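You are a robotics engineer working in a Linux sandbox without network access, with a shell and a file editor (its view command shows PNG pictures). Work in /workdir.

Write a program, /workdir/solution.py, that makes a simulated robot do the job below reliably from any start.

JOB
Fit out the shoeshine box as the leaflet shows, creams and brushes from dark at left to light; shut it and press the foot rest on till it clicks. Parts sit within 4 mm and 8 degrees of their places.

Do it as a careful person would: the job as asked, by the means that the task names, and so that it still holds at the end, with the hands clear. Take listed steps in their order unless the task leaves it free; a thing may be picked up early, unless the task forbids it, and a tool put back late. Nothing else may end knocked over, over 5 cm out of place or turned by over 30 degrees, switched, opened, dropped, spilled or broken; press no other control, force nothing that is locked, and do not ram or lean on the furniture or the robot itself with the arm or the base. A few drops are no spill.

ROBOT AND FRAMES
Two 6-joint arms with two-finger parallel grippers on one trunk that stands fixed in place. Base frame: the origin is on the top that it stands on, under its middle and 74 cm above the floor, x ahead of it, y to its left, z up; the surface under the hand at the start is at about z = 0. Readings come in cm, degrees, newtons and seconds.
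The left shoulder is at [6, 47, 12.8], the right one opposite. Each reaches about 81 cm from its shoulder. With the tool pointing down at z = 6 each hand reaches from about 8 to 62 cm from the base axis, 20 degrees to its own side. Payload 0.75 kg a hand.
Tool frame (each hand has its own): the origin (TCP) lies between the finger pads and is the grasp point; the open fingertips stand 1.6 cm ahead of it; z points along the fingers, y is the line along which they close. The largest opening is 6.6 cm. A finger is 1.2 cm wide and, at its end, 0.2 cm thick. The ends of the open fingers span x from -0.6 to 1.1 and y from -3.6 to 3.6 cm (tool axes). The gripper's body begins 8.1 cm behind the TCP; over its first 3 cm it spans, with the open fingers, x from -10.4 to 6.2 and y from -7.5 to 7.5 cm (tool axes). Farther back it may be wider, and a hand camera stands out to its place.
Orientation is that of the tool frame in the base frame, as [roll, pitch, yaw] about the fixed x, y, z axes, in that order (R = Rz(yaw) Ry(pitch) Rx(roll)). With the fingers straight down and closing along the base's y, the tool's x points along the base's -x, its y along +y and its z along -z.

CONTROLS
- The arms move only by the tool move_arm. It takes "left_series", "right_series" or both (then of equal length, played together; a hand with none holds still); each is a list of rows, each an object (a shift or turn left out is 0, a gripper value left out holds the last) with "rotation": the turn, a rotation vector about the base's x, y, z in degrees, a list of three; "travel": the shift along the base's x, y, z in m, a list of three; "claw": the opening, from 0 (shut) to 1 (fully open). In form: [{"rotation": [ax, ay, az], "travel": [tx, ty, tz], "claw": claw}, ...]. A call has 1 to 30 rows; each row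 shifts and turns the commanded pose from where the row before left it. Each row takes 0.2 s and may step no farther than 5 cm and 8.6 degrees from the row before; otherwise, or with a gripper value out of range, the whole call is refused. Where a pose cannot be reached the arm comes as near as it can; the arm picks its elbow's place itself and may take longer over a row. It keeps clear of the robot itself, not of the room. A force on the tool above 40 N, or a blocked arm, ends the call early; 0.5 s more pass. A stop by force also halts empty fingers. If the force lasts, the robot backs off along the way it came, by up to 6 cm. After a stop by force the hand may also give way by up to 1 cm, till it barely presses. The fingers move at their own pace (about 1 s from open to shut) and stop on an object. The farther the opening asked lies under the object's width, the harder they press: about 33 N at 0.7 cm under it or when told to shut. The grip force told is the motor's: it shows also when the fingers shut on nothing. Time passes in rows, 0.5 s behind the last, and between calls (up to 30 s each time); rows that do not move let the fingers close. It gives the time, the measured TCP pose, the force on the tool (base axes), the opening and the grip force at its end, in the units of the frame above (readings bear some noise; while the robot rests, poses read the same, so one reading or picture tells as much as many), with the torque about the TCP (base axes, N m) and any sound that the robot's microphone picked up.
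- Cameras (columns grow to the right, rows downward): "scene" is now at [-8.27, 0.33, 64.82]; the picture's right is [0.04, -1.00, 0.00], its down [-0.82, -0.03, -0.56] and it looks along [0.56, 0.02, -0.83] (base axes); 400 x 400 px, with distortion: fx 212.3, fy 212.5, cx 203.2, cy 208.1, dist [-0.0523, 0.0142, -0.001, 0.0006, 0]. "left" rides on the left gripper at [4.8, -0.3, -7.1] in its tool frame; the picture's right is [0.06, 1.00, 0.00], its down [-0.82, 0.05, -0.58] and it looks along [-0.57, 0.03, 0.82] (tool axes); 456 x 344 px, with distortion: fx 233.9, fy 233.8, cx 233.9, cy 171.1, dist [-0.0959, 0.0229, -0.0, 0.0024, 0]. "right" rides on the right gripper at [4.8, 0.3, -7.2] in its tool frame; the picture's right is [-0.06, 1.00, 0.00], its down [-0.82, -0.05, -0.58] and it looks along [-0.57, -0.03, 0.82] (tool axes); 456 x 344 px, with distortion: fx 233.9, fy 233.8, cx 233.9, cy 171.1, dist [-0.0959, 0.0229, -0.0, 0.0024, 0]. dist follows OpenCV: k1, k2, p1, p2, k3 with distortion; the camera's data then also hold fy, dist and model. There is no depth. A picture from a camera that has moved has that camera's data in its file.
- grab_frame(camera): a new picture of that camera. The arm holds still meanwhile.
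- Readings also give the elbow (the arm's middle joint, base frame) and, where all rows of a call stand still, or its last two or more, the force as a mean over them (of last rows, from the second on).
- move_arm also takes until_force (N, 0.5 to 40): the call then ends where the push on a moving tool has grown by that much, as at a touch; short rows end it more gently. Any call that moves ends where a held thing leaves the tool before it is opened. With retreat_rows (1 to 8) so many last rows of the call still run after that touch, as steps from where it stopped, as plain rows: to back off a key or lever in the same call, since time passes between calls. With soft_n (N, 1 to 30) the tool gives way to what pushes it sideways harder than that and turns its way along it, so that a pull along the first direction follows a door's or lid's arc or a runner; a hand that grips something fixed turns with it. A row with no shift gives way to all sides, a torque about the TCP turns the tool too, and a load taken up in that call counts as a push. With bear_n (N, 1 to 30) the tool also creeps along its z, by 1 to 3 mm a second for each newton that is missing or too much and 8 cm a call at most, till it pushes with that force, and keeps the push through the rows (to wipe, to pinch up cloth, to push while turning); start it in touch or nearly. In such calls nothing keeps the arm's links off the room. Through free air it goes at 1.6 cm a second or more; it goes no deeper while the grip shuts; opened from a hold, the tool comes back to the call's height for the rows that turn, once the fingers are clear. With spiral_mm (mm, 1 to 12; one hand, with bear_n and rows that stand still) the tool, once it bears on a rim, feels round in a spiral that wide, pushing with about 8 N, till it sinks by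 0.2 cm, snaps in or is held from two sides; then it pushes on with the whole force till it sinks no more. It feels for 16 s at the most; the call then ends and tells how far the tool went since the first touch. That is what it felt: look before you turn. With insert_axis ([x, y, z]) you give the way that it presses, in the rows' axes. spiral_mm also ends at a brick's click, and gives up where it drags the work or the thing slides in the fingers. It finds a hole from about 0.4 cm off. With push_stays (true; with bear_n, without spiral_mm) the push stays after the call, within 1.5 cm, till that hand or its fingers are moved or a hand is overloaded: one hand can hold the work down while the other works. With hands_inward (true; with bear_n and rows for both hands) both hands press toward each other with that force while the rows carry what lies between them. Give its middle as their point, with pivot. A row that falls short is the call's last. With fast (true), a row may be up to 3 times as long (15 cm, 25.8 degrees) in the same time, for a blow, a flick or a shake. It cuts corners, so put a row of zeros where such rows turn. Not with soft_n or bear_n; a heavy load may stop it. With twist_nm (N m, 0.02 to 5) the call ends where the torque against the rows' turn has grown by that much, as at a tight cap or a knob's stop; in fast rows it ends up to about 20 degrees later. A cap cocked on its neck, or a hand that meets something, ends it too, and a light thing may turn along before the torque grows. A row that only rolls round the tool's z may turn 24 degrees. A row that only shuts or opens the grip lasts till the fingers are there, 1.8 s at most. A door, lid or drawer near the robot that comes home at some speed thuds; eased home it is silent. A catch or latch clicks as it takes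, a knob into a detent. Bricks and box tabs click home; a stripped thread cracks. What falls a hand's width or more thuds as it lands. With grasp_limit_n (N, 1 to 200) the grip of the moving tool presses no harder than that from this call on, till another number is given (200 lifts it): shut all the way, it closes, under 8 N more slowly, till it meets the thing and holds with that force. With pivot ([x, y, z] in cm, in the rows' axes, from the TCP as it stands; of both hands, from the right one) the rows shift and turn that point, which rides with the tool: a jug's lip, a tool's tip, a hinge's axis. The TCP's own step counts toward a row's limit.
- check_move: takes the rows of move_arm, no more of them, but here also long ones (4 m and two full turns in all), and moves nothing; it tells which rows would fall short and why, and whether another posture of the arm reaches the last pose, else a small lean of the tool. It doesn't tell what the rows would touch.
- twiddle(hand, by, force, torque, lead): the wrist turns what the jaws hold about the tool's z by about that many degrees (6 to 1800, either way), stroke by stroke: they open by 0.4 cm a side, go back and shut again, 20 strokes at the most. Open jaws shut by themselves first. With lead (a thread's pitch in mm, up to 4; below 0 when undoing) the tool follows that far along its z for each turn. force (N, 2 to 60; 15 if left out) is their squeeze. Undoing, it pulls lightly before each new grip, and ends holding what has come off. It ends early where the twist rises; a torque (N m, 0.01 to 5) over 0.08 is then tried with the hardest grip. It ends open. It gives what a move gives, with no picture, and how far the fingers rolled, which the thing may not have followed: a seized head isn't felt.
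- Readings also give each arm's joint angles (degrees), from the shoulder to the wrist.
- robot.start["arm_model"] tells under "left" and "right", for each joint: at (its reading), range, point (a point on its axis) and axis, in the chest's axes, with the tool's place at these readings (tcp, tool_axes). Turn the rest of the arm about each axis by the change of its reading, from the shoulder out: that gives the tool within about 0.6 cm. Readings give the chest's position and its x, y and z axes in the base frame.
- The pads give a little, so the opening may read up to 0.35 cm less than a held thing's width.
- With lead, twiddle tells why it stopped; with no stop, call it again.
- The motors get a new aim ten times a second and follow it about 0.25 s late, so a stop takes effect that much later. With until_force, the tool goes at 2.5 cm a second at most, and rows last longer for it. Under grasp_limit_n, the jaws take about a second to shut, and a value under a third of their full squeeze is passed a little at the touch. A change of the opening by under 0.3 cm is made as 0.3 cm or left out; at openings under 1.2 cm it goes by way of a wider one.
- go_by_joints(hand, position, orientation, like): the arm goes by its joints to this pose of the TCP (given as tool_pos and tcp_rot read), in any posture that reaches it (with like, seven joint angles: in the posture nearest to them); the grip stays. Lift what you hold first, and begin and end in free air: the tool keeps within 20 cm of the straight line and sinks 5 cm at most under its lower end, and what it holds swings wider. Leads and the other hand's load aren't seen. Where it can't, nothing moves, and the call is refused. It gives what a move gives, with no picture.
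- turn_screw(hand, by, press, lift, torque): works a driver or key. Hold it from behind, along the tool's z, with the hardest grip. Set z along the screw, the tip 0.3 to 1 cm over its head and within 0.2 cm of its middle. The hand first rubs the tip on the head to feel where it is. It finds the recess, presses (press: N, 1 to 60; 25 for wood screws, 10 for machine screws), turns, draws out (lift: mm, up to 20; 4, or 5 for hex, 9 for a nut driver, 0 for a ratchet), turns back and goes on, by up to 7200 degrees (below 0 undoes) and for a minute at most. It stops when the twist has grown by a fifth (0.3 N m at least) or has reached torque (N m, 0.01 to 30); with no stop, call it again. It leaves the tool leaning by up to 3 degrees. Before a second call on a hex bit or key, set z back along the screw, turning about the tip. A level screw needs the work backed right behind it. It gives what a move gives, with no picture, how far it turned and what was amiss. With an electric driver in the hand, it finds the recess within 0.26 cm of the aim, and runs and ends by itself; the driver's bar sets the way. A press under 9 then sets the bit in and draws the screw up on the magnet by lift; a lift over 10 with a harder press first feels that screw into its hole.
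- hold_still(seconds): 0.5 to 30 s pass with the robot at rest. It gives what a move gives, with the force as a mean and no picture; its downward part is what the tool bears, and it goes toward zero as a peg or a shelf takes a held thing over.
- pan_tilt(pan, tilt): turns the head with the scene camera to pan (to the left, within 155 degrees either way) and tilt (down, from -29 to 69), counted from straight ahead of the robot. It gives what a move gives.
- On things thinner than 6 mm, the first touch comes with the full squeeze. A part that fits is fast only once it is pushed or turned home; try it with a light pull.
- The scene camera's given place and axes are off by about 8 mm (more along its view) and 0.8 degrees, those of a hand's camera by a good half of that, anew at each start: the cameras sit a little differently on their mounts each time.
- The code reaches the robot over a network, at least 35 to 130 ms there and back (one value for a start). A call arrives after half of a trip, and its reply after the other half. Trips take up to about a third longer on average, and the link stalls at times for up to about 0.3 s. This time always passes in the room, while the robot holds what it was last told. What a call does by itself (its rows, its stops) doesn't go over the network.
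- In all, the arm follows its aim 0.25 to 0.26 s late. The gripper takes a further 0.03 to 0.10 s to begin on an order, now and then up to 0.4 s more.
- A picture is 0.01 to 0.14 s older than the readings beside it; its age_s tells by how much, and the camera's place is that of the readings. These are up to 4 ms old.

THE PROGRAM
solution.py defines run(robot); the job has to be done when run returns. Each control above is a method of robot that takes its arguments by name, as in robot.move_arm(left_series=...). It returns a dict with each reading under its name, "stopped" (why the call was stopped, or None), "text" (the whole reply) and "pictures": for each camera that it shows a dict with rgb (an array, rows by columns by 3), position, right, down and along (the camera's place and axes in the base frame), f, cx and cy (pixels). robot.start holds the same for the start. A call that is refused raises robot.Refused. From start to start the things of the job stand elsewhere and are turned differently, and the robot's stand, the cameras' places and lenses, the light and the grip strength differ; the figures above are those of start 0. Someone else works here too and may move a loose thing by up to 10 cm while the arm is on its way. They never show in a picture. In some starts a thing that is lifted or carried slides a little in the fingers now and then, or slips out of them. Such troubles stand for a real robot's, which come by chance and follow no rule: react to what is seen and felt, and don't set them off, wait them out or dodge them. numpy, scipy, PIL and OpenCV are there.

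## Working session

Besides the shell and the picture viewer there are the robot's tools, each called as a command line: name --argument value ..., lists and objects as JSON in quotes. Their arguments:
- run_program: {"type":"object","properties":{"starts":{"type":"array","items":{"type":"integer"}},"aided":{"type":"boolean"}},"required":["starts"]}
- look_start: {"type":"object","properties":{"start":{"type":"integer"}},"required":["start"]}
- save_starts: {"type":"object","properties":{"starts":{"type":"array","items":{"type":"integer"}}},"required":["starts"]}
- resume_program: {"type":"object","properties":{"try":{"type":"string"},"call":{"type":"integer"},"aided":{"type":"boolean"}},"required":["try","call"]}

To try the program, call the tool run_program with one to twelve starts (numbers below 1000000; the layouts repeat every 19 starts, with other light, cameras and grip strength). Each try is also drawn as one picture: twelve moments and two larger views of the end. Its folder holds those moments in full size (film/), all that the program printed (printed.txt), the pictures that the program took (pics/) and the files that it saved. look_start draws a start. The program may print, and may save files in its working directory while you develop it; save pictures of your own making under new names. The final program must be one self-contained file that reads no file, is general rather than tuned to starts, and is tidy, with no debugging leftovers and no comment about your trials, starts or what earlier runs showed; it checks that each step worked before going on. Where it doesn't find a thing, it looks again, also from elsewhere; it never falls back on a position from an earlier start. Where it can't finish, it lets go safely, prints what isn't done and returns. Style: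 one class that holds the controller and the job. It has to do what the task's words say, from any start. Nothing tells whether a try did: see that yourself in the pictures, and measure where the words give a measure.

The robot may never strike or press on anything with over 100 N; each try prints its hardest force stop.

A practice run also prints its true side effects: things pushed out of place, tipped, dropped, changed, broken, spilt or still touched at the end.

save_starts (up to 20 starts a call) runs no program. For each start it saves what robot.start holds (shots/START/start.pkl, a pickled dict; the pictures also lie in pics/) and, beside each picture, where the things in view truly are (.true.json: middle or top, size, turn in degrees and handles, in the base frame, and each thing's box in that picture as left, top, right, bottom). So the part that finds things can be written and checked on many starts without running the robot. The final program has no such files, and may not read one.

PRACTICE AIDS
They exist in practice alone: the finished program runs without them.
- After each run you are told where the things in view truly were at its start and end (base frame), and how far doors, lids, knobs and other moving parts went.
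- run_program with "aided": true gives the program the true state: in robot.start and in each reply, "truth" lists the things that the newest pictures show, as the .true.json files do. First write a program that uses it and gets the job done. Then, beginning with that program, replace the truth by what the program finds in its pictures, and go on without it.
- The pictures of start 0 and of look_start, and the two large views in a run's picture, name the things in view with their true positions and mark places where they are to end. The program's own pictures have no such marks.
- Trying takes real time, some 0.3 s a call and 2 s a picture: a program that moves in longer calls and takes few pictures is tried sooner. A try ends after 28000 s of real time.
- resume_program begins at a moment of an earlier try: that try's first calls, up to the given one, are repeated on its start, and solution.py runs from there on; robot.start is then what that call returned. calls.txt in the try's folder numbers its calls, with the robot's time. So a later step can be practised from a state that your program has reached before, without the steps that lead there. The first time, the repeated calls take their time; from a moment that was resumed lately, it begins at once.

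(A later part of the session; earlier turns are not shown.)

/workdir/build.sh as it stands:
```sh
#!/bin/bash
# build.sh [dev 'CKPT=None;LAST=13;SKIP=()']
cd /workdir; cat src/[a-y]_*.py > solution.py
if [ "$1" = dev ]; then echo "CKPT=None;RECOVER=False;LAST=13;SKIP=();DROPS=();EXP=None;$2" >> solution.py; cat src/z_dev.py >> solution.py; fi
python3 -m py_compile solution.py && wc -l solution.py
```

```bash
cd /workdir && cat src/h_skill.py
```

```text
    # -------------------------------------------------------------- planning

    def seat_of(self, step):
        _, support, place = STEPS[step]
        return self.place_of(self.thing(support)) @ place

    def rise_for(self, step):
        """How high over its seat a part is clear of the box."""
        kind, _, place = STEPS[step]
        return 9.6 - place[2, 3] if place[2, 3] < 1 else HANDLING[kind].gate + 2.2

    def lift_for(self, thing, T):
        """How far a part is lifted straight up from a pose: out of its stand, or out of the box."""
        box = self.thing("box")
        inside = (np.abs(apply(inv(self.place_of(box)) @ T, thing.body.centre)[0]) < box.body.half)[:2].all()
        return max(3.2, 10.5 - apply(T, thing.body.corners)[:, 2].min()) if inside else 3.2

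    def whim(self, shape_of):
        """Random extra costs, so that a step that went wrong is tried in another way."""
        return self.random.uniform(0, 0.4 * self.setbacks, np.shape(shape_of))

    def placing(self, arm, thing, step, grips, widths):
        return placing_cost(arm, thing.kind, self.seat_of(step), self.rise_for(step), grips, widths,
                            self.bodies(thing))

    def way_costs(self, thing, step, starts):
        """For each arm and grasp: the cost of starting with it and getting the part to its seat."""
        table, copies = grasps(thing.kind), len(HANDLING[thing.kind].turns)
        latest = [self.placing(arm, thing, step, table.poses, table.widths)[0] + table.costs for arm in self.arms]
        totals = starts + np.tile(latest, copies)
        for passes in range(1, 4):
            if totals.min() < starts.min() + passes * HANDOVER_COST + 0.5:
                break
            latest = [relay_cost(thing.kind, costs) for costs in latest[::-1]]
            totals = np.minimum(totals, starts + np.tile(latest, copies))
        return totals + self.whim(totals)

    def plan_pick(self, thing, step, T):
        """The arm and the grasp with which a part gets from a pose to a step's seat, if any, most easily."""
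        table, lift = all_grasps(thing.kind), self.lift_for(thing, T)
        costs, tools = zip(*(picking_cost(arm, T @ table.poses, table.widths, self.bodies(thing), lift)
                             for arm in self.arms))
        costs = np.array(costs)
        totals = costs + table.costs + self.whim(costs) if step is None else self.way_costs(thing, step, costs)
        side, k = np.unravel_index(totals.argmin(), totals.shape)
        return SimpleNamespace(cost=totals.min(), thing=thing, arm=self.arms[side], grip=table.poses[k],
                               width=table.widths[k], tool=inv(T) @ tools[side][k], lift=lift)

    def plan_handover(self, thing, step):
        """Where the other hand takes over the held part, and with which grasp."""
        table, giver, grip = all_grasps(thing.kind), thing.parent, inv(thing.local)
        sharing = sharing_cost(grip, giver.width, table.poses, table.widths)
        costs = self.way_costs(thing, step, np.array([sharing + (np.inf if arm is giver else 0)
                                                      for arm in self.arms])).min(0)
        places = apply(self.place_of(self.thing("box")), np.array(spots((-6, 1), (-8, 0, 8), (17, 22))))
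        best = SimpleNamespace(cost=np.inf)
        for k in varied(table.poses, costs, 20):
            if costs[k] + 0.7 < best.cost:
                extra, part = meeting(thing.body, giver, grip, giver.other, table.poses[k], places, self.bodies(thing))
                if costs[k] + extra < best.cost:
                    best = SimpleNamespace(cost=costs[k] + extra, part=part, thing=thing, arm=giver.other,
                                           grip=table.poses[k], tool=table.poses[k], width=table.widths[k])
        return best

    # ---------------------------------------------------------------- skills

    def take_hold(self, plan):
        """Bring the fingers around a part, shut them, and make sure that they hold it."""
        arm, thing, planned = plan.arm, plan.thing, plan.thing.local

        def aim(back):
            return backed(self.place_of(thing) @ plan.tool, back)

        self.set_opening(arm, self.opening_for(aim(0), plan.width, self.obstacles(arm, thing)))
        self.travel(arm, solve(arm, aim(STANDOFF)))
        if not self.is_arm(thing.parent):
            self.look(self.head)
        for back in (STANDOFF / 2, 0):
            self.loosen(thing, lying(thing.body, self.place_of(thing), (0.1, 0.1, 0.03, 0.3, 0.3, 0.8)))
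            self.look(arm.eye, thing)
            self.check_scene()
            if self.is_arm(thing.parent) and has_slid(thing, planned, 1.6):
                raise RuntimeError(f"the {thing.kind} has slid in the fingers")
            self.glide(arm, aim(back))
        flat = np.ptp(apply(self.place_of(thing), thing.body.corners)[:, 2]) < 1 and thing.parent is None
        for allowed in (1.8, 1.0, 0.7):
            error = (apply(aim(0), PINCH) - apply(arm.pose, PINCH))[0]
            if norm(error) > allowed:
                self.glide(arm, backed(arm.pose, STANDOFF / 2))
                raise RuntimeError(f"the fingers do not get around the {thing.kind}")
            if norm(error) > 0.15:
                self.nudge(arm, 0.8 * error)
        if flat:
            self.nudge(arm, -0.6 * Z)
        held = inv(arm.pose) @ self.place_of(thing)
        self.set_opening(arm, 0)
        if not max(plan.width - 0.5, 0.12) < arm.width < plan.width + 0.4:
            self.set_opening(arm, min(plan.width + 1, WIDEST))
            raise RuntimeError(f"the fingers missed the {thing.kind}")
        return held

    def attach(self, plan, held):
        """The pads have centred the part and turned it square to them."""
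        arm, thing = plan.arm, plan.thing
        middle, closing = apply(held @ plan.grip, PINCH)[0], (held @ plan.grip)[:3, 1]
        square = motion(np.r_[0, 0, 0, np.degrees(np.cross(closing, Y))])
        thing.local = shifted(square @ shifted(held, -middle), middle * (1, 0, 1))
        self.reset(thing, arm, thing.local, in_hand(thing, 0.12, 2, 0.7))
        arm.held, arm.grip_width, self.clicked = thing, arm.width, False

    def handiest(self, kind, step=None):
        """The cheapest plan for any of the loose parts of a kind."""
        loose = [thing for thing in self.things if thing.kind == kind and thing.step is None]
        return min((self.plan_pick(thing, step, self.place_of(thing)) for thing in loose), key=lambda plan: plan.cost)

    def fetch(self, step):
        """Take a part for a step; if it lies awkwardly, it is first set down elsewhere."""
        kind = STEPS[step][0]
        plan = self.handiest(kind, step)
        if plan.cost >= HANDLING[kind].awkward:
            self.set_down(self.pick_up(self.handiest(kind), step).parent, step)
            self.recover()
            plan = self.handiest(kind, step)
        return self.pick_up(plan, step)

    def pick_up(self, plan, step):
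        self.reached_for = plan.thing
        if np.isinf(plan.cost):
            raise RuntimeError(f"no way to get the {plan.thing.kind} to its place")
        self.park(plan.arm.other)
        self.attach(plan, self.take_hold(plan))
        self.reached_for = None
        self.lift(plan.arm, plan.lift)
        self.look(plan.arm.eye, plan.thing)
        if plan.thing.quality == 0:
            self.lift(plan.arm, 5)
            self.watch(plan.thing, step, [self.place_of(plan.thing)])
        return plan.thing

    def carry(self, arm, target):
        """Bring the held part to a pose; it may slide in the fingers on the way."""
        self.travel(arm, solve(arm, target @ inv(arm.held.local)))
        self.loosen(arm.held, in_hand(arm.held, 0.2, 2.5, 0.15))

    def hand_over(self, thing, step):
        """Pass a part to the other hand, unless it is seen to have slid in the fingers."""
        giver, planned, plan = thing.parent, thing.local, self.plan_handover(thing, step)
        if np.isinf(plan.cost):
            self.set_down(giver, step)
            raise RuntimeError(f"no way to hand over the {thing.kind}")
        self.park(plan.arm)
        self.carry(giver, plan.part)
        self.look(giver.eye, thing)
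        if self.setbacks or not thing.quality:
            self.watch(thing, step, [plan.part])
        if has_slid(thing, planned):
            return
        self.attach(plan, self.take_hold(plan))
        giver.held = None
        self.set_opening(giver, max(giver.width + 1.3, 1.5))
        self.glide(giver, backed(giver.pose, STANDOFF))
        self.look(giver.eye, thing)
        self.park(giver)

    def set_down(self, arm, step=None):
        """Put the held part on a free patch of the board, from where it can be taken to its seat."""
        thing, count, board = arm.held, 10000, self.place_of(self.thing("board"))
        places = apply(board, self.random.uniform((-11, -37, 0.2), (11, 37, 1.5), (count, 3))) + BOARD_TOP * Z
        parts = pose(turn(2, self.random.uniform(0, 360, count))) @ self.random.choice(rests_of(thing.kind), count)
        parts = shifted(parts, places)
        tools, obstacles = parts @ inv(thing.local), self.bodies(thing) + [(BESIDE_BOARD, board)]
        overhang = (np.abs(apply(inv(board) @ parts, thing.body.corners)) - SHAPES["board"].half)[..., :2].max((1, 2))
        costs = (strain(clearance(obstacles[2:], parts, outline(thing.body, 40), 4), 0.7, 4)
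                 + reach_cost(arm, [tools, shifted(tools, 6 * Z)], arm.width + 1, obstacles, (0.1, 0.8))
                 + 3 * places[:, 2] - parts[:, 2, 2] + 0.4 * np.maximum(overhang, 0))
        costs[np.argsort(costs)[300:]] = np.inf
        left = np.isfinite(costs)
        costs[left] += strain(gap_between(obstacles[2:-1], thing.body, parts[left], 2), 0.7, 2)
        choices = varied(tools, costs, 10, 9)
        if not len(choices):
            raise RuntimeError(f"no room to set down the {thing.kind}")
        if step is not None:
            costs[choices] += [2 * min(self.plan_pick(thing, step, T).cost, 20) for T in parts[choices]]
        best = choices[costs[choices].argmin()]
        self.park(arm.other)
        self.carry(arm, shifted(parts[best], 6 * Z))
        self.glide(arm, tools[best])
        arm.held = None
        self.forget(thing)
        self.set_opening(arm, min(arm.width + 1.3, WIDEST))
        self.lift(arm, 6)

    def watch_posts(self, arm, thing, parts):
        """Poses for the free hand, the best first, from which its camera tells most about a held part."""
        hands = [(body, T @ inv(thing.local)) for T in parts
                 for body in (fingers_shape(round(arm.other.width + 1, 1)), link_shape(PALM))]
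        obstacles = (self.obstacles(arm) + hands + [(thing.body, T) for T in parts]
                     + [(BESIDE_BOARD, self.place_of(self.thing("board")))])
        tools = viewpoints(arm.eye.local, apply(parts[0], thing.body.centre * 0.5)[0],
                           norm(thing.body.half) * 0.6 + np.array([13, 17, 22]), (25, 40, 55, 68))
        cost = reach_cost(arm, [tools.reshape(-1, 4, 4)], WIDEST, obstacles, (2.5, 4.5)).reshape(tools.shape[:2])
        cost += 0.002 * norm(solve(arm, tools) - arm.angles) + self.whim(cost)
        tools, cost = tools[np.arange(len(cost)), cost.argmin(1)], cost.min(1)
        scene, choices = self.bodies(thing) + hands[:2], varied(tools, cost, 30, 5)
        slopes = np.vstack([adjoint(at(*-corner))[:3] for corner in foot_corners(thing.body)])
        known = np.linalg.inv(in_hand(thing, 0.3, 3, 1.5))
        totals = np.full(len(cost), np.inf)
        for k in choices:
            W = inv(tools[k] @ arm.eye.local)
            others = [(body, W @ T) for body, T in scene] + [(fingers_shape(WIDEST), inv(arm.eye.local))]
            edges = trace(arm.lens, thing.body, W @ parts[0], others)
            doubt = np.linalg.inv(known + (edges.jacobian.T * np.minimum(edges.length * 0.02, 0.2)) @ edges.jacobian)
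            totals[k] = cost[k] + 15 * np.sqrt(np.trace(slopes @ doubt @ slopes.T) / 4)
        return tools[varied(tools, totals, 4, 12)]

    def watch(self, thing, step, parts):
        """Look at a held part from the side; the free hand stays where it can follow it to some poses."""
        arm = thing.parent
        self.set_opening(arm.other, WIDEST)
        for tool in self.watch_posts(arm.other, thing, parts):
            if self.route_to(arm.other, solve(arm.other, tool)) is not None:
                self.travel(arm.other, solve(arm.other, tool))
                self.look_with_both(arm, thing)
                if thing.quality:
                    return
        self.set_down(arm, step)
        raise RuntimeError(f"the {thing.kind} is not to be made out in the fingers")

    def look_with_both(self, arm, thing):
        """Look from the side and from the hand that has the part; the view from the side counts."""
        self.look(arm.other.eye, thing, keen=True)
        quality, seen = thing.quality, thing.local
        self.look(arm.eye, thing)
        if quality is not None:
            thing.quality = quality
            if arm.held and has_slid(thing, seen):
                self.look(arm.other.eye, thing, keen=True)

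    def jostle(self, thing):
        """A held part has touched its seat: it may have turned in the fingers, bent the arm and shoved the box."""
        self.loosen(thing, in_hand(thing, 0.05, 2))
        self.loosen(thing.parent, np.diag(0.3 * DRIFT))
        self.loosen(self.thing("box"), spread((0.15, 0.15, 0, 0, 0, 0.6)))

    def heights(self, thing, step):
        """How high over its seat the corners of a part's foot are."""
        return apply(inv(self.seat_of(step)) @ self.place_of(thing), foot_corners(thing.body))[:, 2]

    def aim(self, thing, step, release, height):
        """The tool pose that holds a part at a height over its seat."""
        return self.seat_of(step) @ shifted(release, (height - release[2, 3]) * Z) @ inv(thing.local)

    def release_for(self, thing, step):
        """The pose, on its seat, in which the hand can let go of a part as it holds it, or None."""
        arm = thing.parent
        cost, release = self.placing(arm, thing, step, inv(thing.local)[None], np.array([arm.width + 0.1]))
        return release[0] if np.isfinite(cost[0]) else None

    def deliver(self, thing, step):
        """Get a held part onto its seat, by way of the other hand if need be."""
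        put_in = self.work_in if HANDLING[thing.kind].gate else self.lower
        for _ in range(7):
            release = self.release_for(thing, step)
            if release is None:
                self.hand_over(thing, step)
            elif self.line_up(thing, step, release) and put_in(thing, step, release):
                return self.let_go(thing, step, release)
        self.set_down(thing.parent, step)
        raise RuntimeError(f"no good hold on the {thing.kind}")

    def still_fits(self, thing, step, release, planned):
        """Whether the hand can go on with a part that may have slid in the fingers."""
< truncated lines 274-278 >
...width + 0.3, self.bodies(thing), (-0.05, 0.6))[0])

    def line_up(self, thing, step, release):
        """Bring a part over its seat under both cameras; False if it has slid too far in the fingers."""
        arm, rules, rise, drop = thing.parent, HANDLING[thing.kind], self.rise_for(step), release[2, 3]
        inward = np.sign(inv(STEPS[step][2])[1, 3]) * Y
        entry = min((shifted(release @ at(yaw=askew), shift * inward) for shift, askew in rules.entries),
                    key=lambda T: posture_cost(solve(arm, self.aim(thing, step, T, rise))))
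        planned = thing.local
        self.park(arm.other)
        self.carry(arm, self.aim(thing, step, entry, rise) @ thing.local)
        self.watch(thing, step, [self.seat_of(step) @ shifted(release, (height - drop) * Z)
                                 for height in (max(rules.gate, drop) + 1, drop, rise)])
        self.check_scene()
        if not self.still_fits(thing, step, release, planned):
            return False
        if norm(twist(inv(self.place_of(thing)) @ self.seat_of(step) @ entry) / (0.4, 0.4, np.inf, 2, 2, 5)) > 1:
            self.glide(arm, self.aim(thing, step, entry, rise - 0.5))
        if np.any(rules.entries):
            self.glide(arm, self.aim(thing, step, entry, rules.gate + 1.4))
        return True

    def lower(self, thing, step, release):
        """Lower a part that has room around its seat; False if it has slid too far in the fingers."""
        arm, drop, planned = thing.parent, release[2, 3], thing.local
        for height in (4, 1.3):
            self.glide(arm, self.aim(thing, step, release, drop + height))
            self.look_with_both(arm, thing)
            if not self.still_fits(thing, step, release, planned):
                return self.withdraw(thing, step)
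        overhang = apply(self.place_of(thing), thing.body.centre) - apply(arm.pose, PINCH)
        self.settle(arm, shifted(self.aim(thing, step, release, drop + 0.1), SWING * overhang[0] * (1, 1, 0)))
        return True

    def withdraw(self, thing, step):
        """Lift a held part clear of its seat again."""
        self.lift(thing.parent, max(self.rise_for(step) - self.heights(thing, step).min(), 1))
        self.loosen(thing, self.stray(thing))
        self.look_with_both(thing.parent, thing)
        return False

    def work_in(self, thing, step, release):
        """Get a part into its groove or hole, or False if it slides; further tries aim a little to the side."""
        planned = thing.local
        for attempt in range(4):
            aside = turn(2, self.random.uniform(0, 360)) @ X * 0.06 * attempt
            if self.feel_in(thing, step, shifted(release, aside)):
                return True
            if self.tilt(thing, step, release) > 8 or not self.still_fits(thing, step, release, planned):
                return self.withdraw(thing, step)
        self.withdraw(thing, step)
        raise RuntimeError(f"the {thing.kind} does not go in")

    def tilt(self, thing, step, release):
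        return angle_between(self.place_of(thing)[:3, 2], (self.seat_of(step) @ release)[:3, 2])

    def feel_in(self, thing, step, release):
        """Wiggle a part down under a light push; tells whether it went in."""
        arm, gate, drop = thing.parent, HANDLING[thing.kind].gate, release[2, 3]
        self.glide(arm, self.aim(thing, step, release, gate + 1.5))
        self.look_with_both(arm, thing)
        if self.tilt(thing, step, release) > 8:
            return False
        self.glide(arm, self.aim(thing, step, release, gate + 1.0))
        self.nudge(arm, (self.aim(thing, step, release, gate + 0.6) - arm.pose)[:3, 3] * 0.7)
        push, stalls, inside, heights = 0.0, 0, False, self.heights(thing, step)
        while stalls < (2 if inside else 5) and not (inside and heights.mean() < drop + 0.35):
            depth = min(PUSH, max(heights.mean() - drop, 0) + (0.2 if inside else 0.8))
            twirl = min(stalls, 2) * (-1) ** stalls * np.degrees(0.06 / max(*thing.body.half[:2], 2))
            self.wiggle(arm, self.aim(thing, step, release, heights.mean() - depth + push), twirl)
            progress = heights.mean() - self.heights(thing, step).mean()
            push, stalls = max(depth - progress, 0), stalls + (progress < 0.3)
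            if not inside and (self.heights(thing, step).max() < gate + 0.35 or progress < 0.3):
                self.jostle(thing)
                self.look_with_both(arm, thing)
                if self.tilt(thing, step, release) > 8 or not thing.quality and stalls > 2:
                    return False
            heights = self.heights(thing, step)
            wedged = stalls > 1 and heights.max() < gate - 0.35 and heights.min() < gate - 1.2
            inside |= bool(thing.quality) and (heights.max() < max(gate - 0.65, 0.25) or wedged)
        if push > heights.mean() - drop + 0.3:
            self.nudge(arm, (push - heights.mean() + drop) * Z)
        self.jostle(thing)
        return inside

    def unsettle(self, thing):
        """A part that has been let go may have shifted; only one in a groove or hole may stick."""
        sticks = bool(HANDLING[thing.kind].gate)
        self.loosen(thing, spread((0.15, 0.15, 0.4, 1.5, 1.5, 1.5) if sticks else (0.2, 0.2, 0.03, 0.3, 0.3, 2)))

    def let_go(self, thing, step, release):
        """Open the fingers and lift them clear; the part is expected to sink onto its seat."""
        arm, (_, support, place) = thing.parent, STEPS[step]
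        clear = self.aim(thing, step, release, self.rise_for(step))
        local = inv(self.seat_of(step)) @ self.place_of(thing)
        slack = at(*local[:2, 3], 0, np.degrees(np.arctan2(local[1, 0], local[0, 0])))
        seated = place if HANDLING[thing.kind].gate else place @ slack
        opening = self.opening_for(arm.pose, arm.width + 0.1, self.bodies(thing))
        arm.held, thing.step = None, step
        self.reset(thing, self.thing(support), seated, np.zeros((6, 6)))
        self.unsettle(thing)
        self.set_opening(arm, opening)
        self.lift(arm, (clear - arm.pose)[2, 3])
        self.look_with_both(arm, thing)

    def point_at(self, thing, spot, depth):
        """Bring shut fingertips just over a spot of a thing; gives the arm, which has room to push this deep."""
        leans = turn(2, np.arange(0, 360, 20))[:, None] @ turn(1, 180 - np.arange(0, 50, 7))
        leans = (leans.reshape(-1, 1, 3, 3) @ turn(2, np.arange(0, 360, 30))).reshape(-1, 3, 3)
        tools = pose(leans, apply(self.place_of(thing), spot)[0]) @ at(*-TIP)
        costs = np.array([reach_cost(arm, [shifted(tools, h * Z) for h in (0.8, 4)], 1, self.bodies(thing), (0.1, 1))
                          + posture_cost(solve(arm, shifted(tools, -depth * Z))) for arm in self.arms])
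        costs += 0.05 * angle_between(leans[:, :, 2], -Z) + self.whim(costs)
        if np.isinf(costs.min()):
            raise RuntimeError(f"no way to press on the {thing.kind}")
        side, k = np.unravel_index(costs.argmin(), costs.shape)
        arm, tool = self.arms[side], inv(self.place_of(thing)) @ tools[k]
        self.draw_back(arm)
        self.park(arm.other)
        self.set_opening(arm, 2)
        self.travel(arm, solve(arm, shifted(self.place_of(thing) @ tool, 4 * Z)))
        self.look(arm.eye, thing)
        self.set_opening(arm, 0)
        for height in (1.5, 0.5):
            self.glide(arm, shifted(self.place_of(thing) @ tool, height * Z))
        return arm

    def press(self, thing, spot, depth):
        """Push straight down on a spot of a thing, till it clicks or by some depth."""
        arm, pushed = self.point_at(thing, spot, depth), -0.5
        while pushed < depth and not self.clicked:
            self.nudge(arm, -0.5 * Z)
            pushed += 0.5
        self.nudge(arm, (pushed + 4) * Z)
        self.loosen(thing, spread((0.05, 0.05, 0.4, 1.5, 1.5, 0.5)))
        self.loosen(self.thing("box"), spread((0.15, 0.15, 0, 0, 0, 0.6)))

    # --------------------------------------------------------------- the job

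    def offset(self, thing, step):
        """The shift of a part's middle from its place on a seat, and its turn."""
        turns = HANDLING[thing.kind].turns
        T = inv(self.seat_of(step)) @ self.place_of(thing) @ turns
        T = T[np.argmax(T[:, 0, 0])]
        T = T @ flip_toward(thing.body, T, at())
        return apply(T, thing.body.centre)[0] - thing.body.centre, twist(T)[3:] * (1, 1, len(turns) == 1)

    def misplacement(self, thing):
        """How far a part is off its seat, as a share of what is allowed."""
        shift, turned = self.offset(thing, thing.step)
        return max(norm(shift * (1, 1, 0.8)) / (0.45 if HANDLING[thing.kind].gate else 0.3), norm(turned) / 7)

    def part_at(self, step):
        """The part that has been put on a step's seat or has fallen onto it, if any."""
        kind, support, _ = STEPS[step]
        for thing in [thing for thing in self.things if thing.kind == kind and thing.parent is None]:
            shift, turned = self.offset(thing, step)
            if norm(shift[:2]) < 0.8 and shift[2] < max(HANDLING[kind].gate - 0.3, 0.3) and norm(turned) < 12:
                base, thing.step = self.thing(support), step
                self.reset(thing, base, inv(self.place_of(base)) @ thing.local, 0.1 * self.stray(thing))
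        return next((thing for thing in self.things if thing.step == step), None)

    def sits_well(self, thing):
        """Whether a part is seen on its seat; if not at once, it is looked at from elsewhere."""
        sights = 0
        for attempt in range(3):
            sights += bool(thing.quality)
            if thing.quality and self.misplacement(thing) < 1:
                return True
            if attempt < 2:
                self.unsettle(thing)
                self.go_and_see(self.seat_of(thing.step)[:3, 3] + thing.body.centre, thing)
        if not sights:
            self.forget(thing)
            raise RuntimeError(f"the {thing.kind} is not on its seat")
        return self.misplacement(thing) < 1

    def see_home(self, thing):
        """Check a part that has been let go; press it down if it sticks, or if it has to click."""
        well = self.sits_well(thing)
        heights = self.heights(thing, thing.step)
        if thing.kind == "foot rest" and heights.max() < 0.9:
            if not self.clicked:
                self.press(thing, np.array([0, 0, 2.1]), 5.5)
            if not self.clicked:
                raise RuntimeError("the foot rest has not clicked")
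            well = True
        elif not well and heights.mean() > 0.3 and heights.max() < HANDLING[thing.kind].gate - 0.1:
            end = foot_corners(thing.body)[heights.argmax()] * (0, 0.5 * ("divider" in thing.kind), 0)
            self.press(thing, end + 2 * thing.body.centre * Z, heights.max() + 1.5)
            thing.quality = None
            well = self.sits_well(thing)
        off = self.misplacement(thing)
        if well or self.setbacks >= 2 * off:
            return
        if off > 3 or np.isfinite(self.plan_pick(thing, thing.step, self.place_of(thing)).cost):
            thing.step = None
            raise RuntimeError(f"the {thing.kind} does not sit right")

    def inspect(self, steps):
        """Look the parts of some steps over once more; a step whose part has shifted is taken up again."""
        parts, box = [thing for thing in self.things if thing.step in steps], self.place_of(self.thing("box"))
        for thing in parts:
            self.unsettle(thing)
        for side in (-7, 7):
            self.go_and_see(apply(box, np.array([0, side, 4]))[0])
        self.done -= {thing.step for thing in parts if self.misplacement(thing) > 1.2}

    def do_step(self, step):
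        thing = self.part_at(step)
        if thing is None:
            held = [arm.held for arm in self.arms if arm.held]
            thing = held[0] if held else self.fetch(step)
            self.deliver(thing, step)
        self.see_home(thing)
        self.done.add(step)
        if self.inspections and self.done >= set(self.inspections[0]):
            self.inspect(self.inspections.pop(0))

    def recover(self):
        """Get the hands clear and find out where things are."""
        if len(self.things) == 1:
            self.raise_arms()
        for arm in sorted(self.arms, key=lambda each: each.held is not None):
            self.draw_back(arm)
        for arm in sorted(self.arms, key=lambda each: each.held is not None):
            self.park(arm)
        if not self.surveyed:
            return self.survey()
        for thing in self.things[1:]:
            if thing.step is None:
                self.loosen(thing, 0.1 * self.stray(thing))
        if self.reached_for:
            self.forget(self.reached_for)
            self.reached_for = None
        self.look(self.head)
        self.take_stock()

    def work(self):
        in_order = False
        while len(self.done) < len(STEPS):
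            try:
                if not in_order or self.in_doubt():
                    self.recover()
                in_order = False
                self.do_step(min(set(range(len(STEPS))) - self.done))
                in_order, self.setbacks = True, 0
            except self.troubles as trouble:
                print("Setback:", trouble)
                in_order, self.setbacks = False, self.setbacks + 1
                if self.setbacks > SETBACKS:
                    return

    def withdraw_hands(self):
        """Set down whatever is still held, and bring both hands clear."""
        for _ in range(3):
            try:
                for arm in self.arms:
                    self.draw_back(arm)
                for arm in self.arms:
                    if arm.held:
                        self.set_down(arm)
                        self.draw_back(arm)
                for arm in self.arms:
                    self.park(arm)
                return
            except self.troubles as trouble:
                print("Setback:", trouble)

    def report(self):
        offsets = {thing.step: self.offset(thing, thing.step) for thing in self.things
                   if thing.step in self.done and not thing.parent.lost and self.misplacement(thing) < 1.3}
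        for step, (kind, _, _) in enumerate(STEPS):
            if step not in offsets:
                print(f"Not done: the {kind} is not in its place.")
        if len(offsets) == len(STEPS):
            shifts, turns = np.array([offsets[step] for step in range(len(STEPS))]).swapaxes(0, 1)
            measures = {"mm aside": 10 * norm(shifts[:, :2]), "mm high": 10 * shifts[:, 2], "degrees": norm(turns)}
            print("Done. The worst offsets seen: " + ", ".join(
                f"{values.max():.1f} {name} ({STEPS[values.argmax()][0]})" for name, values in measures.items()))

    def run(self):
        self.work()
        self.withdraw_hands()
        self.report()


def run(robot):
    ShoeshineJob(robot).run()
```

```bash
cd /workdir && ./build.sh && cp solution.py dev/clean_v1.py && grep -n -i -E "truth|open\(|pickle|CKPT|import " solution.py; awk 'length>120' solution.py | wc -l; cp -r src dev/src_ctx15
```

```text
2385 solution.py
8:from collections import Counter
9:from functools import lru_cache
10:from types import SimpleNamespace
12:import cv2
13:import numpy as np
14:from scipy.linalg import block_diag
15:from scipy.spatial import ConvexHull
16:from scipy.spatial.transform import Rotation
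0
```

run_program --starts '[100,101,102,103,104,105,106,107,108,109]' --aided false

```text
start 100: the program ran to its end; ended at 1207 s after 729 calls; force stops 0; side effects: none; picture: runs/033_start100/film.png
truly, at the start (base frame, cm): long divider middle [63.0, -1.0, 2.9], turned 90.0 degrees; short divider middle [39.0, 21.0, 2.9], turned 90.0 degrees; short divider middle [39.0, 26.0, 2.9], turned 90.0 degrees; short divider middle [39.0, 31.0, 2.9], turned 90.0 degrees; black shoe cream middle [49.0, 30.5, 3.5], turned 90.0 degrees; brown shoe cream middle [49.0, 38.5, 3.5], turned 90.0 degrees; white shoe cream middle [49.0, 22.5, 3.5], turned 90.0 degrees; black shine brush middle [63.2, 37.5, 2.6], turned 90.0 degrees; cream shine brush middle [56.0, 37.5, 2.6], turned 90.0 degrees; round dauber middle [56.5, 21.0, 5.5], turned 90.0 degrees; round dauber middle [56.5, 27.0, 5.5], turned 90.0 degrees; shoe horn middle [39.0, 39.0, 6.2], turned 90.0 degrees; shoeshine lid middle [50.5, -29.8, 3.7], turned 180.0 degrees; foot rest middle [63.3, 23.1, 2.3], turned 90.0 degrees; shoeshine box leaflet middle [20.6, 4.3, 13.3], turned 86.0 degrees; shoeshine box middle [47.0, -0.2, 4.6], turned 90.0 degrees
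truly, at the end (base frame, cm): round dauber middle [43.7, 14.5, 6.3], turned 69.0 degrees; round dauber middle [50.1, 14.5, 6.3], turned 63.0 degrees; shoe horn middle [47.0, -15.2, 7.0], turned 90.0 degrees; shoeshine lid middle [46.9, -0.4, 10.4], turned 90.0 degrees; foot rest middle [46.9, -0.3, 13.5], turned 90.0 degrees; yellow t-shirt middle [32.6, -56.4, 3.2], its own corners (two of the hem, then the upper outer ends) [[41.4, -55.6, 0.2], [34.1, -56.9, 0.1], [28.1, -46.6, 0.1], [38.5, -64.0, 0.1]], the middle of its top edge [23.9, -54.1, 0.2], 22% lying open
Done. The worst offsets seen: 2.7 mm aside (cream brush), 1.0 mm high (short divider), 2.3 degrees (short divider)

start 101: the program ran to its end; ended at 1275 s after 748 calls; force stops 0; side effects: none; picture: runs/033_start101/film.png
truly, at the start (base frame, cm): long divider middle [63.0, -1.0, 2.9], turned 90.0 degrees; short divider middle [39.0, 21.0, 2.9], turned 90.0 degrees; short divider middle [39.0, 26.0, 2.9], turned 90.0 degrees; short divider middle [39.0, 31.0, 2.9], turned 90.0 degrees; black shoe cream middle [49.0, 30.5, 3.5], turned 90.0 degrees; brown shoe cream middle [49.0, 38.5, 3.5], turned 90.0 degrees; white shoe cream middle [49.0, 22.5, 3.5], turned 90.0 degrees; black shine brush middle [63.2, 37.5, 2.6], turned 90.0 degrees; cream shine brush middle [56.0, 37.5, 2.6], turned 90.0 degrees; round dauber middle [56.5, 21.0, 5.5], turned 90.0 degrees; round dauber middle [56.5, 27.0, 5.5], turned 90.0 degrees; shoe horn middle [39.0, 39.0, 6.2], turned 90.0 degrees; shoeshine lid middle [50.5, -29.8, 3.7], turned 180.0 degrees; foot rest middle [63.3, 23.2, 2.3], turned 90.0 degrees; shoeshine box leaflet middle [19.2, 3.2, 13.3], turned 94.0 degrees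; shoeshine box middle [47.0, -0.2, 4.6], turned 90.0 degrees
truly, at the end (base frame, cm): round dauber middle [43.8, 14.4, 6.3], turned 51.0 degrees; round dauber middle [50.2, 14.4, 6.3], turned 10.0 degrees; shoe horn middle [46.9, -15.2, 7.0], turned 90.0 degrees; shoeshine lid middle [47.0, -0.5, 10.4], turned 90.0 degrees; foot rest middle [47.0, -0.3, 13.5], turned 90.0 degrees; yellow t-shirt middle [32.6, -56.4, 3.2], its own corners (two of the hem, then the upper outer ends) [[41.5, -55.6, 0.2], [34.1, -56.9, 0.1], [28.2, -46.6, 0.1], [38.5, -64.0, 0.1]], the middle of its top edge [23.9, -54.1, 0.2], 22% lying open
Setback: the fingers do not get around the black cream
Done. The worst offsets seen: 2.0 mm aside (cream brush), 1.1 mm high (short divider), 2.5 degrees (black brush)

start 102: the program ran to its end; ended at 1254 s after 709 calls; force stops 0; side effects: none; picture: runs/033_start102/film.png
truly, at the start (base frame, cm): long divider middle [63.0, -1.0, 2.9], turned 90.0 degrees; short divider middle [39.0, 21.0, 2.9], turned 90.0 degrees; short divider middle [39.0, 26.0, 2.9], turned 90.0 degrees; short divider middle [39.0, 31.0, 2.9], turned 90.0 degrees; black shoe cream middle [49.0, 30.5, 3.5], turned 90.0 degrees; brown shoe cream middle [49.0, 38.5, 3.5], turned 90.0 degrees; white shoe cream middle [49.0, 22.5, 3.5], turned 90.0 degrees; black shine brush middle [63.2, 37.5, 2.6], turned 90.0 degrees; cream shine brush middle [56.0, 37.5, 2.6], turned 90.0 degrees; round dauber middle [56.5, 21.0, 5.5], turned 90.0 degrees; round dauber middle [56.5, 27.0, 5.5], turned 90.0 degrees; shoe horn middle [39.0, 39.0, 6.2], turned 90.0 degrees; shoeshine lid middle [50.5, -29.8, 3.7], turned 180.0 degrees; foot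 rest middle [63.3, 23.1, 2.3], turned 90.0 degrees; shoeshine box middle [47.0, -0.2, 4.6], turned 90.0 degrees; shoeshine box leaflet middle [20.3, 9.5, 13.3], turned 87.0 degrees
truly, at the end (base frame, cm): round dauber middle [50.2, 14.3, 6.3], turned 98.0 degrees; round dauber middle [43.8, 14.4, 6.3], turned 9.0 degrees; shoe horn middle [47.1, -15.2, 7.0], turned 90.0 degrees; shoeshine lid middle [47.0, -0.6, 10.4], turned 90.0 degrees; foot rest middle [47.0, -0.5, 13.5], turned 90.0 degrees; yellow t-shirt middle [32.6, -56.4, 3.2], its own corners (two of the hem, then the upper outer ends) [[41.4, -55.6, 0.2], [34.1, -56.9, 0.1], [28.1, -46.6, 0.1], [38.5, -64.0, 0.1]], the middle of its top edge [23.9, -54.1, 0.2], 22% lying open
Setback: the pictures do not agree on: box
Setback: the pictures do not agree on: board, white cream, cream brush, short divider, black cream, brown cream, dauber
Done. The worst offsets seen: 1.6 mm aside (short divider), 5.5 mm high (short divider), 1.5 degrees (black brush)

start 103: the program ran to its end; ended at 1342 s after 773 calls; force stops 0; side effects: none; picture: runs/033_start103/film.png
truly, at the start (base frame, cm): long divider middle [63.0, -1.0, 2.9], turned 90.0 degrees; short divider middle [39.0, 21.0, 2.9], turned 90.0 degrees; short divider middle [39.0, 26.0, 2.9], turned 90.0 degrees; short divider middle [39.0, 31.0, 2.9], turned 90.0 degrees; black shoe cream middle [49.0, 30.5, 3.5], turned 90.0 degrees; brown shoe cream middle [49.0, 38.5, 3.5], turned 90.0 degrees; white shoe cream middle [49.0, 22.5, 3.5], turned 90.0 degrees; black shine brush middle [63.2, 37.5, 2.6], turned 90.0 degrees; cream shine brush middle [56.0, 37.5, 2.6], turned 90.0 degrees; round dauber middle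 [56.5, 21.0, 5.5], turned 90.0 degrees; round dauber middle [56.5, 27.0, 5.5], turned 90.0 degrees; shoe horn middle [39.0, 39.0, 6.2], turned 90.0 degrees; shoeshine lid middle [50.5, -29.8, 3.7], turned 180.0 degrees; foot rest middle [63.3, 23.1, 2.3], turned 90.0 degrees; shoeshine box middle [47.0, -0.2, 4.6], turned 90.0 degrees; shoeshine box leaflet middle [20.9, 13.5, 13.3], turned 92.0 degrees
truly, at the end (base frame, cm): round dauber middle [43.6, 14.3, 6.3], turned 55.0 degrees; round dauber middle [50.0, 14.4, 6.3], turned 26.0 degrees; shoe horn middle [47.4, -15.3, 7.0], turned 91.0 degrees; shoeshine lid middle [47.1, -0.7, 10.4], turned 91.0 degrees; foot rest middle [47.1, -0.5, 13.5], turned 91.0 degrees; yellow t-shirt middle [32.6, -56.4, 3.2], its own corners (two of the hem, then the upper outer ends) [[41.4, -55.6, 0.2], [34.1, -56.9, 0.1], [28.1, -46.6, 0.1], [38.5, -64.0, 0.1]], the middle of its top edge [23.9, -54.1, 0.2], 22% lying open
Done. The worst offsets seen: 2.9 mm aside (brown cream), 0.8 mm high (long divider), 2.0 degrees (short divider)

start 104: the program ran to its end; ended at 1216 s after 704 calls; force stops 0; side effects: none; picture: runs/033_start104/film.png
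truly, at the start (base frame, cm): long divider middle [63.0, -1.0, 2.9], turned 90.0 degrees; short divider middle [39.0, 21.0, 2.9], turned 90.0 degrees; short divider middle [39.0, 26.0, 2.9], turned 90.0 degrees; short divider middle [39.0, 31.0, 2.9], turned 90.0 degrees; black shoe cream middle [49.0, 30.5, 3.5], turned 90.0 degrees; brown shoe cream middle [49.0, 38.5, 3.5], turned 90.0 degrees; white shoe cream middle [49.0, 22.5, 3.5], turned 90.0 degrees; black shine brush middle [63.2, 37.5, 2.6], turned 90.0 degrees; cream shine brush middle [56.0, 37.5, 2.6], turned 90.0 degrees; round dauber middle [56.5, 21.0, 5.5], turned 90.0 degrees; round dauber middle [56.5, 27.0, 5.5], turned 90.0 degrees; shoe horn middle [39.0, 39.0, 6.2], turned 90.0 degrees; shoeshine lid middle [50.5, -29.8, 3.7], turned 180.0 degrees; foot rest middle [63.3, 23.1, 2.3], turned 90.0 degrees; shoeshine box leaflet middle [16.7, 3.8, 13.3], turned 87.0 degrees; shoeshine box middle [47.0, -0.2, 4.6], turned 90.0 degrees
truly, at the end (base frame, cm): round dauber middle [43.7, 14.4, 6.3], turned 45.0 degrees; round dauber middle [50.2, 14.4, 6.3], turned 11.0 degrees; shoe horn middle [47.0, -15.3, 7.0], turned 90.0 degrees; shoeshine lid middle [47.0, -0.6, 10.4], turned 90.0 degrees; foot rest middle [47.0, -0.5, 13.5], turned 90.0 degrees; yellow t-shirt middle [32.6, -56.4, 3.2], its own corners (two of the hem, then the upper outer ends) [[41.4, -55.6, 0.2], [34.1, -56.9, 0.1], [28.1, -46.6, 0.1], [38.5, -64.0, 0.1]], the middle of its top edge [23.9, -54.1, 0.2], 22% lying open
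Done. The worst offsets seen: 2.6 mm aside (black brush), 0.8 mm high (long divider), 1.6 degrees (black brush)

start 105: the program ran to its end; ended at 1318 s after 736 calls; force stops 0; side effects: none; picture: runs/033_start105/film.png
truly, at the start (base frame, cm): long divider middle [63.0, -1.0, 2.9], turned 90.0 degrees; short divider middle [39.0, 21.0, 2.9], turned 90.0 degrees; short divider middle [39.0, 26.0, 2.9], turned 90.0 degrees; short divider middle [39.0, 31.0, 2.9], turned 90.0 degrees; black shoe cream middle [49.0, 30.5, 3.5], turned 90.0 degrees; brown shoe cream middle [49.0, 38.5, 3.5], turned 90.0 degrees; white shoe cream middle [49.0, 22.5, 3.5], turned 90.0 degrees; black shine brush middle [63.2, 37.5, 2.6], turned 90.0 degrees; cream shine brush middle [56.0, 37.5, 2.6], turned 90.0 degrees; round dauber middle [56.5, 21.0, 5.5], turned 90.0 degrees; round dauber middle [56.5, 27.0, 5.5], turned 90.0 degrees; shoe horn middle [39.0, 39.0, 6.2], turned 90.0 degrees; shoeshine lid middle [50.5, -29.8, 3.7], turned 180.0 degrees; foot rest middle [63.3, 23.2, 2.3], turned 90.0 degrees; shoeshine box leaflet middle [18.6, 2.8, 13.3], turned 88.0 degrees; shoeshine box middle [47.0, -0.2, 4.6], turned 90.0 degrees
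truly, at the end (base frame, cm): round dauber middle [43.8, 14.4, 6.3], turned 60.0 degrees; round dauber middle [50.1, 14.3, 6.3], turned 10.0 degrees; shoe horn middle [47.1, -15.3, 7.0], turned 90.0 degrees; shoeshine lid middle [47.1, -0.6, 10.4], turned 90.0 degrees; foot rest middle [47.1, -0.5, 13.5], turned 90.0 degrees; yellow t-shirt middle [32.6, -56.4, 3.2], its own corners (two of the hem, then the upper outer ends) [[41.5, -55.6, 0.2], [34.1, -56.9, 0.1], [28.2, -46.6, 0.1], [38.5, -64.0, 0.1]], the middle of its top edge [23.9, -54.1, 0.2], 22% lying open
Done. The worst offsets seen: 2.0 mm aside (cream brush), 1.1 mm high (long divider), 1.2 degrees (black brush)

start 106: the program ran to its end; ended at 1414 s after 774 calls; force stops 0; side effects: none; picture: runs/033_start106/film.png
truly, at the start (base frame, cm): long divider middle [63.0, -1.0, 2.9], turned 90.0 degrees; short divider middle [39.0, 21.0, 2.9], turned 90.0 degrees; short divider middle [39.0, 26.0, 2.9], turned 90.0 degrees; short divider middle [39.0, 31.0, 2.9], turned 90.0 degrees; black shoe cream middle [49.0, 30.5, 3.5], turned 90.0 degrees; brown shoe cream middle [49.0, 38.5, 3.5], turned 90.0 degrees; white shoe cream middle [49.0, 22.5, 3.5], turned 90.0 degrees; black shine brush middle [63.2, 37.5, 2.6], turned 90.0 degrees; cream shine brush middle [56.0, 37.5, 2.6], turned 90.0 degrees; round dauber middle [56.5, 21.0, 5.5], turned 90.0 degrees; round dauber middle [56.5, 27.0, 5.5], turned 90.0 degrees; shoe horn middle [39.0, 39.0, 6.2], turned 90.0 degrees; shoeshine lid middle [50.5, -29.8, 3.7], turned 180.0 degrees; foot rest middle [63.3, 23.1, 2.3], turned 90.0 degrees; shoeshine box leaflet middle [21.3, 5.2, 13.3], turned 87.0 degrees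; shoeshine box middle [47.0, -0.2, 4.6], turned 90.0 degrees
truly, at the end (base frame, cm): round dauber middle [43.7, 14.3, 6.3], turned 11.0 degrees; round dauber middle [50.1, 14.3, 6.3], turned 18.0 degrees; shoe horn middle [47.0, -15.3, 7.0], turned 90.0 degrees; shoeshine lid middle [47.0, -0.7, 10.4], turned 90.0 degrees; foot rest middle [47.0, -0.5, 13.5], turned 90.0 degrees; yellow t-shirt middle [32.6, -56.4, 3.2], its own corners (two of the hem, then the upper outer ends) [[41.4, -55.6, 0.2], [34.1, -56.9, 0.1], [28.1, -46.6, 0.1], [38.5, -64.0, 0.1]], the middle of its top edge [23.9, -54.1, 0.2], 22% lying open
Setback: not where it was: black cream
Done. The worst offsets seen: 1.8 mm aside (cream brush), 0.9 mm high (short divider), 1.0 degrees (cream brush)

start 107: the program ran to its end; ended at 1243 s after 709 calls; force stops 0; side effects: none; picture: runs/033_start107/film.png
truly, at the start (base frame, cm): long divider middle [63.0, -1.0, 2.9], turned 90.0 degrees; short divider middle [39.0, 21.0, 2.9], turned 90.0 degrees; short divider middle [39.0, 26.0, 2.9], turned 90.0 degrees; short divider middle [39.0, 31.0, 2.9], turned 90.0 degrees; black shoe cream middle [49.0, 30.5, 3.5], turned 90.0 degrees; brown shoe cream middle [49.0, 38.5, 3.5], turned 90.0 degrees; white shoe cream middle [49.0, 22.5, 3.5], turned 90.0 degrees; black shine brush middle [63.2, 37.5, 2.6], turned 90.0 degrees; cream shine brush middle [56.0, 37.5, 2.6], turned 90.0 degrees; round dauber middle [56.5, 21.0, 5.5], turned 90.0 degrees; round dauber middle [56.5, 27.0, 5.5], turned 90.0 degrees; shoe horn middle [39.0, 39.0, 6.2], turned 90.0 degrees; shoeshine lid middle [50.5, -29.8, 3.7], turned 180.0 degrees; foot rest middle [63.3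, 23.1, 2.3], turned 90.0 degrees; shoeshine box leaflet middle [19.5, 10.4, 13.3], turned 93.0 degrees; shoeshine box middle [47.0, -0.2, 4.6], turned 90.0 degrees
truly, at the end (base frame, cm): round dauber middle [43.9, 14.3, 6.3], turned 65.0 degrees; round dauber middle [50.3, 14.4, 6.3], turned 41.0 degrees; shoe horn middle [47.1, -15.2, 7.0], turned 90.0 degrees; shoeshine lid middle [47.1, -0.6, 10.4], turned 90.0 degrees; foot rest middle [47.1, -0.4, 13.5], turned 90.0 degrees; yellow t-shirt middle [32.6, -56.4, 3.2], its own corners (two of the hem, then the upper outer ends) [[41.4, -55.6, 0.2], [34.1, -56.9, 0.1], [28.1, -46.6, 0.1], [38.5, -64.0, 0.1]], the middle of its top edge [23.9, -54.1, 0.2], 22% lying open
Done. The worst offsets seen: 2.1 mm aside (white cream), 3.4 mm high (short divider), 1.5 degrees (black brush)

start 108: the program ran to its end; ended at 1252 s after 732 calls; force stops 0; side effects: none; picture: runs/033_start108/film.png
truly, at the start (base frame, cm): long divider middle [63.0, -1.0, 2.9], turned 90.0 degrees; short divider middle [39.0, 21.0, 2.9], turned 90.0 degrees; short divider middle [39.0, 26.0, 2.9], turned 90.0 degrees; short divider middle [39.0, 31.0, 2.9], turned 90.0 degrees; black shoe cream middle [49.0, 30.5, 3.5], turned 90.0 degrees; brown shoe cream middle [49.0, 38.5, 3.5], turned 90.0 degrees; white shoe cream middle [49.0, 22.5, 3.5], turned 90.0 degrees; black shine brush middle [63.2, 37.5, 2.6], turned 90.0 degrees; cream shine brush middle [56.0, 37.5, 2.6], turned 90.0 degrees; round dauber middle [56.5, 21.0, 5.5], turned 90.0 degrees; round dauber middle [56.5, 27.0, 5.5], turned 90.0 degrees; shoe horn middle [39.0, 39.0, 6.2], turned 90.0 degrees; shoeshine lid middle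 [50.5, -29.8, 3.7], turned 180.0 degrees; foot rest middle [63.3, 23.1, 2.3], turned 90.0 degrees; shoeshine box middle [47.0, -0.2, 4.6], turned 90.0 degrees; shoeshine box leaflet middle [18.8, 13.2, 13.3], turned 86.0 degrees
truly, at the end (base frame, cm): round dauber middle [43.7, 14.5, 6.3], turned 27.0 degrees; round dauber middle [50.1, 14.4, 6.3], turned 23.0 degrees; shoe horn middle [47.0, -15.2, 7.0], turned 90.0 degrees; shoeshine lid middle [47.1, -0.5, 10.4], turned 90.0 degrees; foot rest middle [47.1, -0.4, 13.5], turned 90.0 degrees; yellow t-shirt middle [32.6, -56.4, 3.2], its own corners (two of the hem, then the upper outer ends) [[41.4, -55.6, 0.2], [34.1, -56.9, 0.1], [28.1, -46.6, 0.1], [38.5, -64.0, 0.1]], the middle of its top edge [23.9, -54.1, 0.2], 22% lying open
Done. The worst offsets seen: 2.4 mm aside (cream brush), 3.8 mm high (short divider), 2.1 degrees (short divider)

start 109: the program ran to its end; ended at 1249 s after 716 calls; force stops 0; side effects: none; picture: runs/033_start109/film.png
truly, at the start (base frame, cm): long divider middle [63.0, -1.0, 2.9], turned 90.0 degrees; short divider middle [39.0, 21.0, 2.9], turned 90.0 degrees; short divider middle [39.0, 26.0, 2.9], turned 90.0 degrees; short divider middle [39.0, 31.0, 2.9], turned 90.0 degrees; black shoe cream middle [49.0, 30.5, 3.5], turned 90.0 degrees; brown shoe cream middle [49.0, 38.5, 3.5], turned 90.0 degrees; white shoe cream middle [49.0, 22.5, 3.5], turned 90.0 degrees; black shine brush middle [63.2, 37.5, 2.6], turned 90.0 degrees; cream shine brush middle [56.0, 37.5, 2.6], turned 90.0 degrees; round dauber middle [56.5, 21.0, 5.5], turned 90.0 degrees; round dauber middle [56.5, 27.0, 5.5], turned 90.0 degrees; shoe horn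 middle [39.0, 39.0, 6.2], turned 90.0 degrees; shoeshine lid middle [50.5, -29.8, 3.7], turned 180.0 degrees; foot rest middle [63.3, 23.1, 2.3], turned 90.0 degrees; shoeshine box leaflet middle [20.3, 1.9, 13.3], turned 86.0 degrees; shoeshine box middle [47.0, -0.2, 4.6], turned 90.0 degrees
truly, at the end (base frame, cm): round dauber middle [43.8, 14.5, 6.3], turned 49.0 degrees; round dauber middle [50.2, 14.5, 6.3], turned 31.0 degrees; shoe horn middle [47.1, -15.2, 7.0], turned 90.0 degrees; shoeshine lid middle [47.1, -0.5, 10.4], turned 90.0 degrees; foot rest middle [47.1, -0.4, 13.5], turned 89.0 degrees; yellow t-shirt middle [32.6, -56.4, 3.2], its own corners (two of the hem, then the upper outer ends) [[41.4, -55.6, 0.2], [34.1, -56.9, 0.1], [28.1, -46.6, 0.1], [38.5, -64.0, 0.1]], the middle of its top edge [23.9, -54.1, 0.2], 22% lying open
Setback: the cream brush has slipped out of the fingers
Done. The worst offsets seen: 1.9 mm aside (black brush), 1.4 mm high (dauber), 3.0 degrees (black brush)
```

```bash
cd /workdir; ls runs/033_start102 runs/033_start102/film; ls runs/033_start102/pics | wc -l; ls runs/033_start102/pics | head; cat runs/033_start102/printed.txt; head -5 runs/033_start102/calls.txt; cat runs/033_start102/pics/$(ls runs/033_start102/pics | grep json | sed -n 50p); df -h /workdir | tail -1
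```

```text
runs/033_start102:
calls.txt
film
film.png
pics
printed.txt
solution.py

runs/033_start102/film:
00_0s.png
01_45s.png
02_99s.png
03_172s.png
04_260s.png
05_398s.png
06_635s.png
07_715s.png
08_827s.png
09_916s.png
10_1044s.png
11_1254s.png
528
000_left.json
000_left.png
000_right.json
000_right.png
000_scene.json
000_scene.png
010_scene.json
010_scene.png
013_left.json
013_left.png
Setback: the pictures do not agree on: box
Setback: the pictures do not agree on: board, white cream, cream brush, short divider, black cream, brown cream, dauber
Done. The worst offsets seen: 1.6 mm aside (short divider), 5.5 mm high (short divider), 1.5 degrees (black brush)
1 2.0 s move_arm
2 5.0 s move_arm
3 7.5 s move_arm
4 10.9 s move_arm
5 11.7 s go_by_joints
{"position": [51.8, 11.18, 12.78], "right": [0.8852, -0.3695, -0.2827], "down": [0.4292, 0.414, 0.8028], "along": [-0.1796, -0.8319, 0.5251], "f": 233.9, "cx": 233.9, "cy": 171.1, "fy": 233.8, "dist": [-0.0959, 0.0229, -0.0, 0.0024, 0], "model": "radial", "age_s": 0.071}/dev/vda        252G  5.2G   77G   7% /
```

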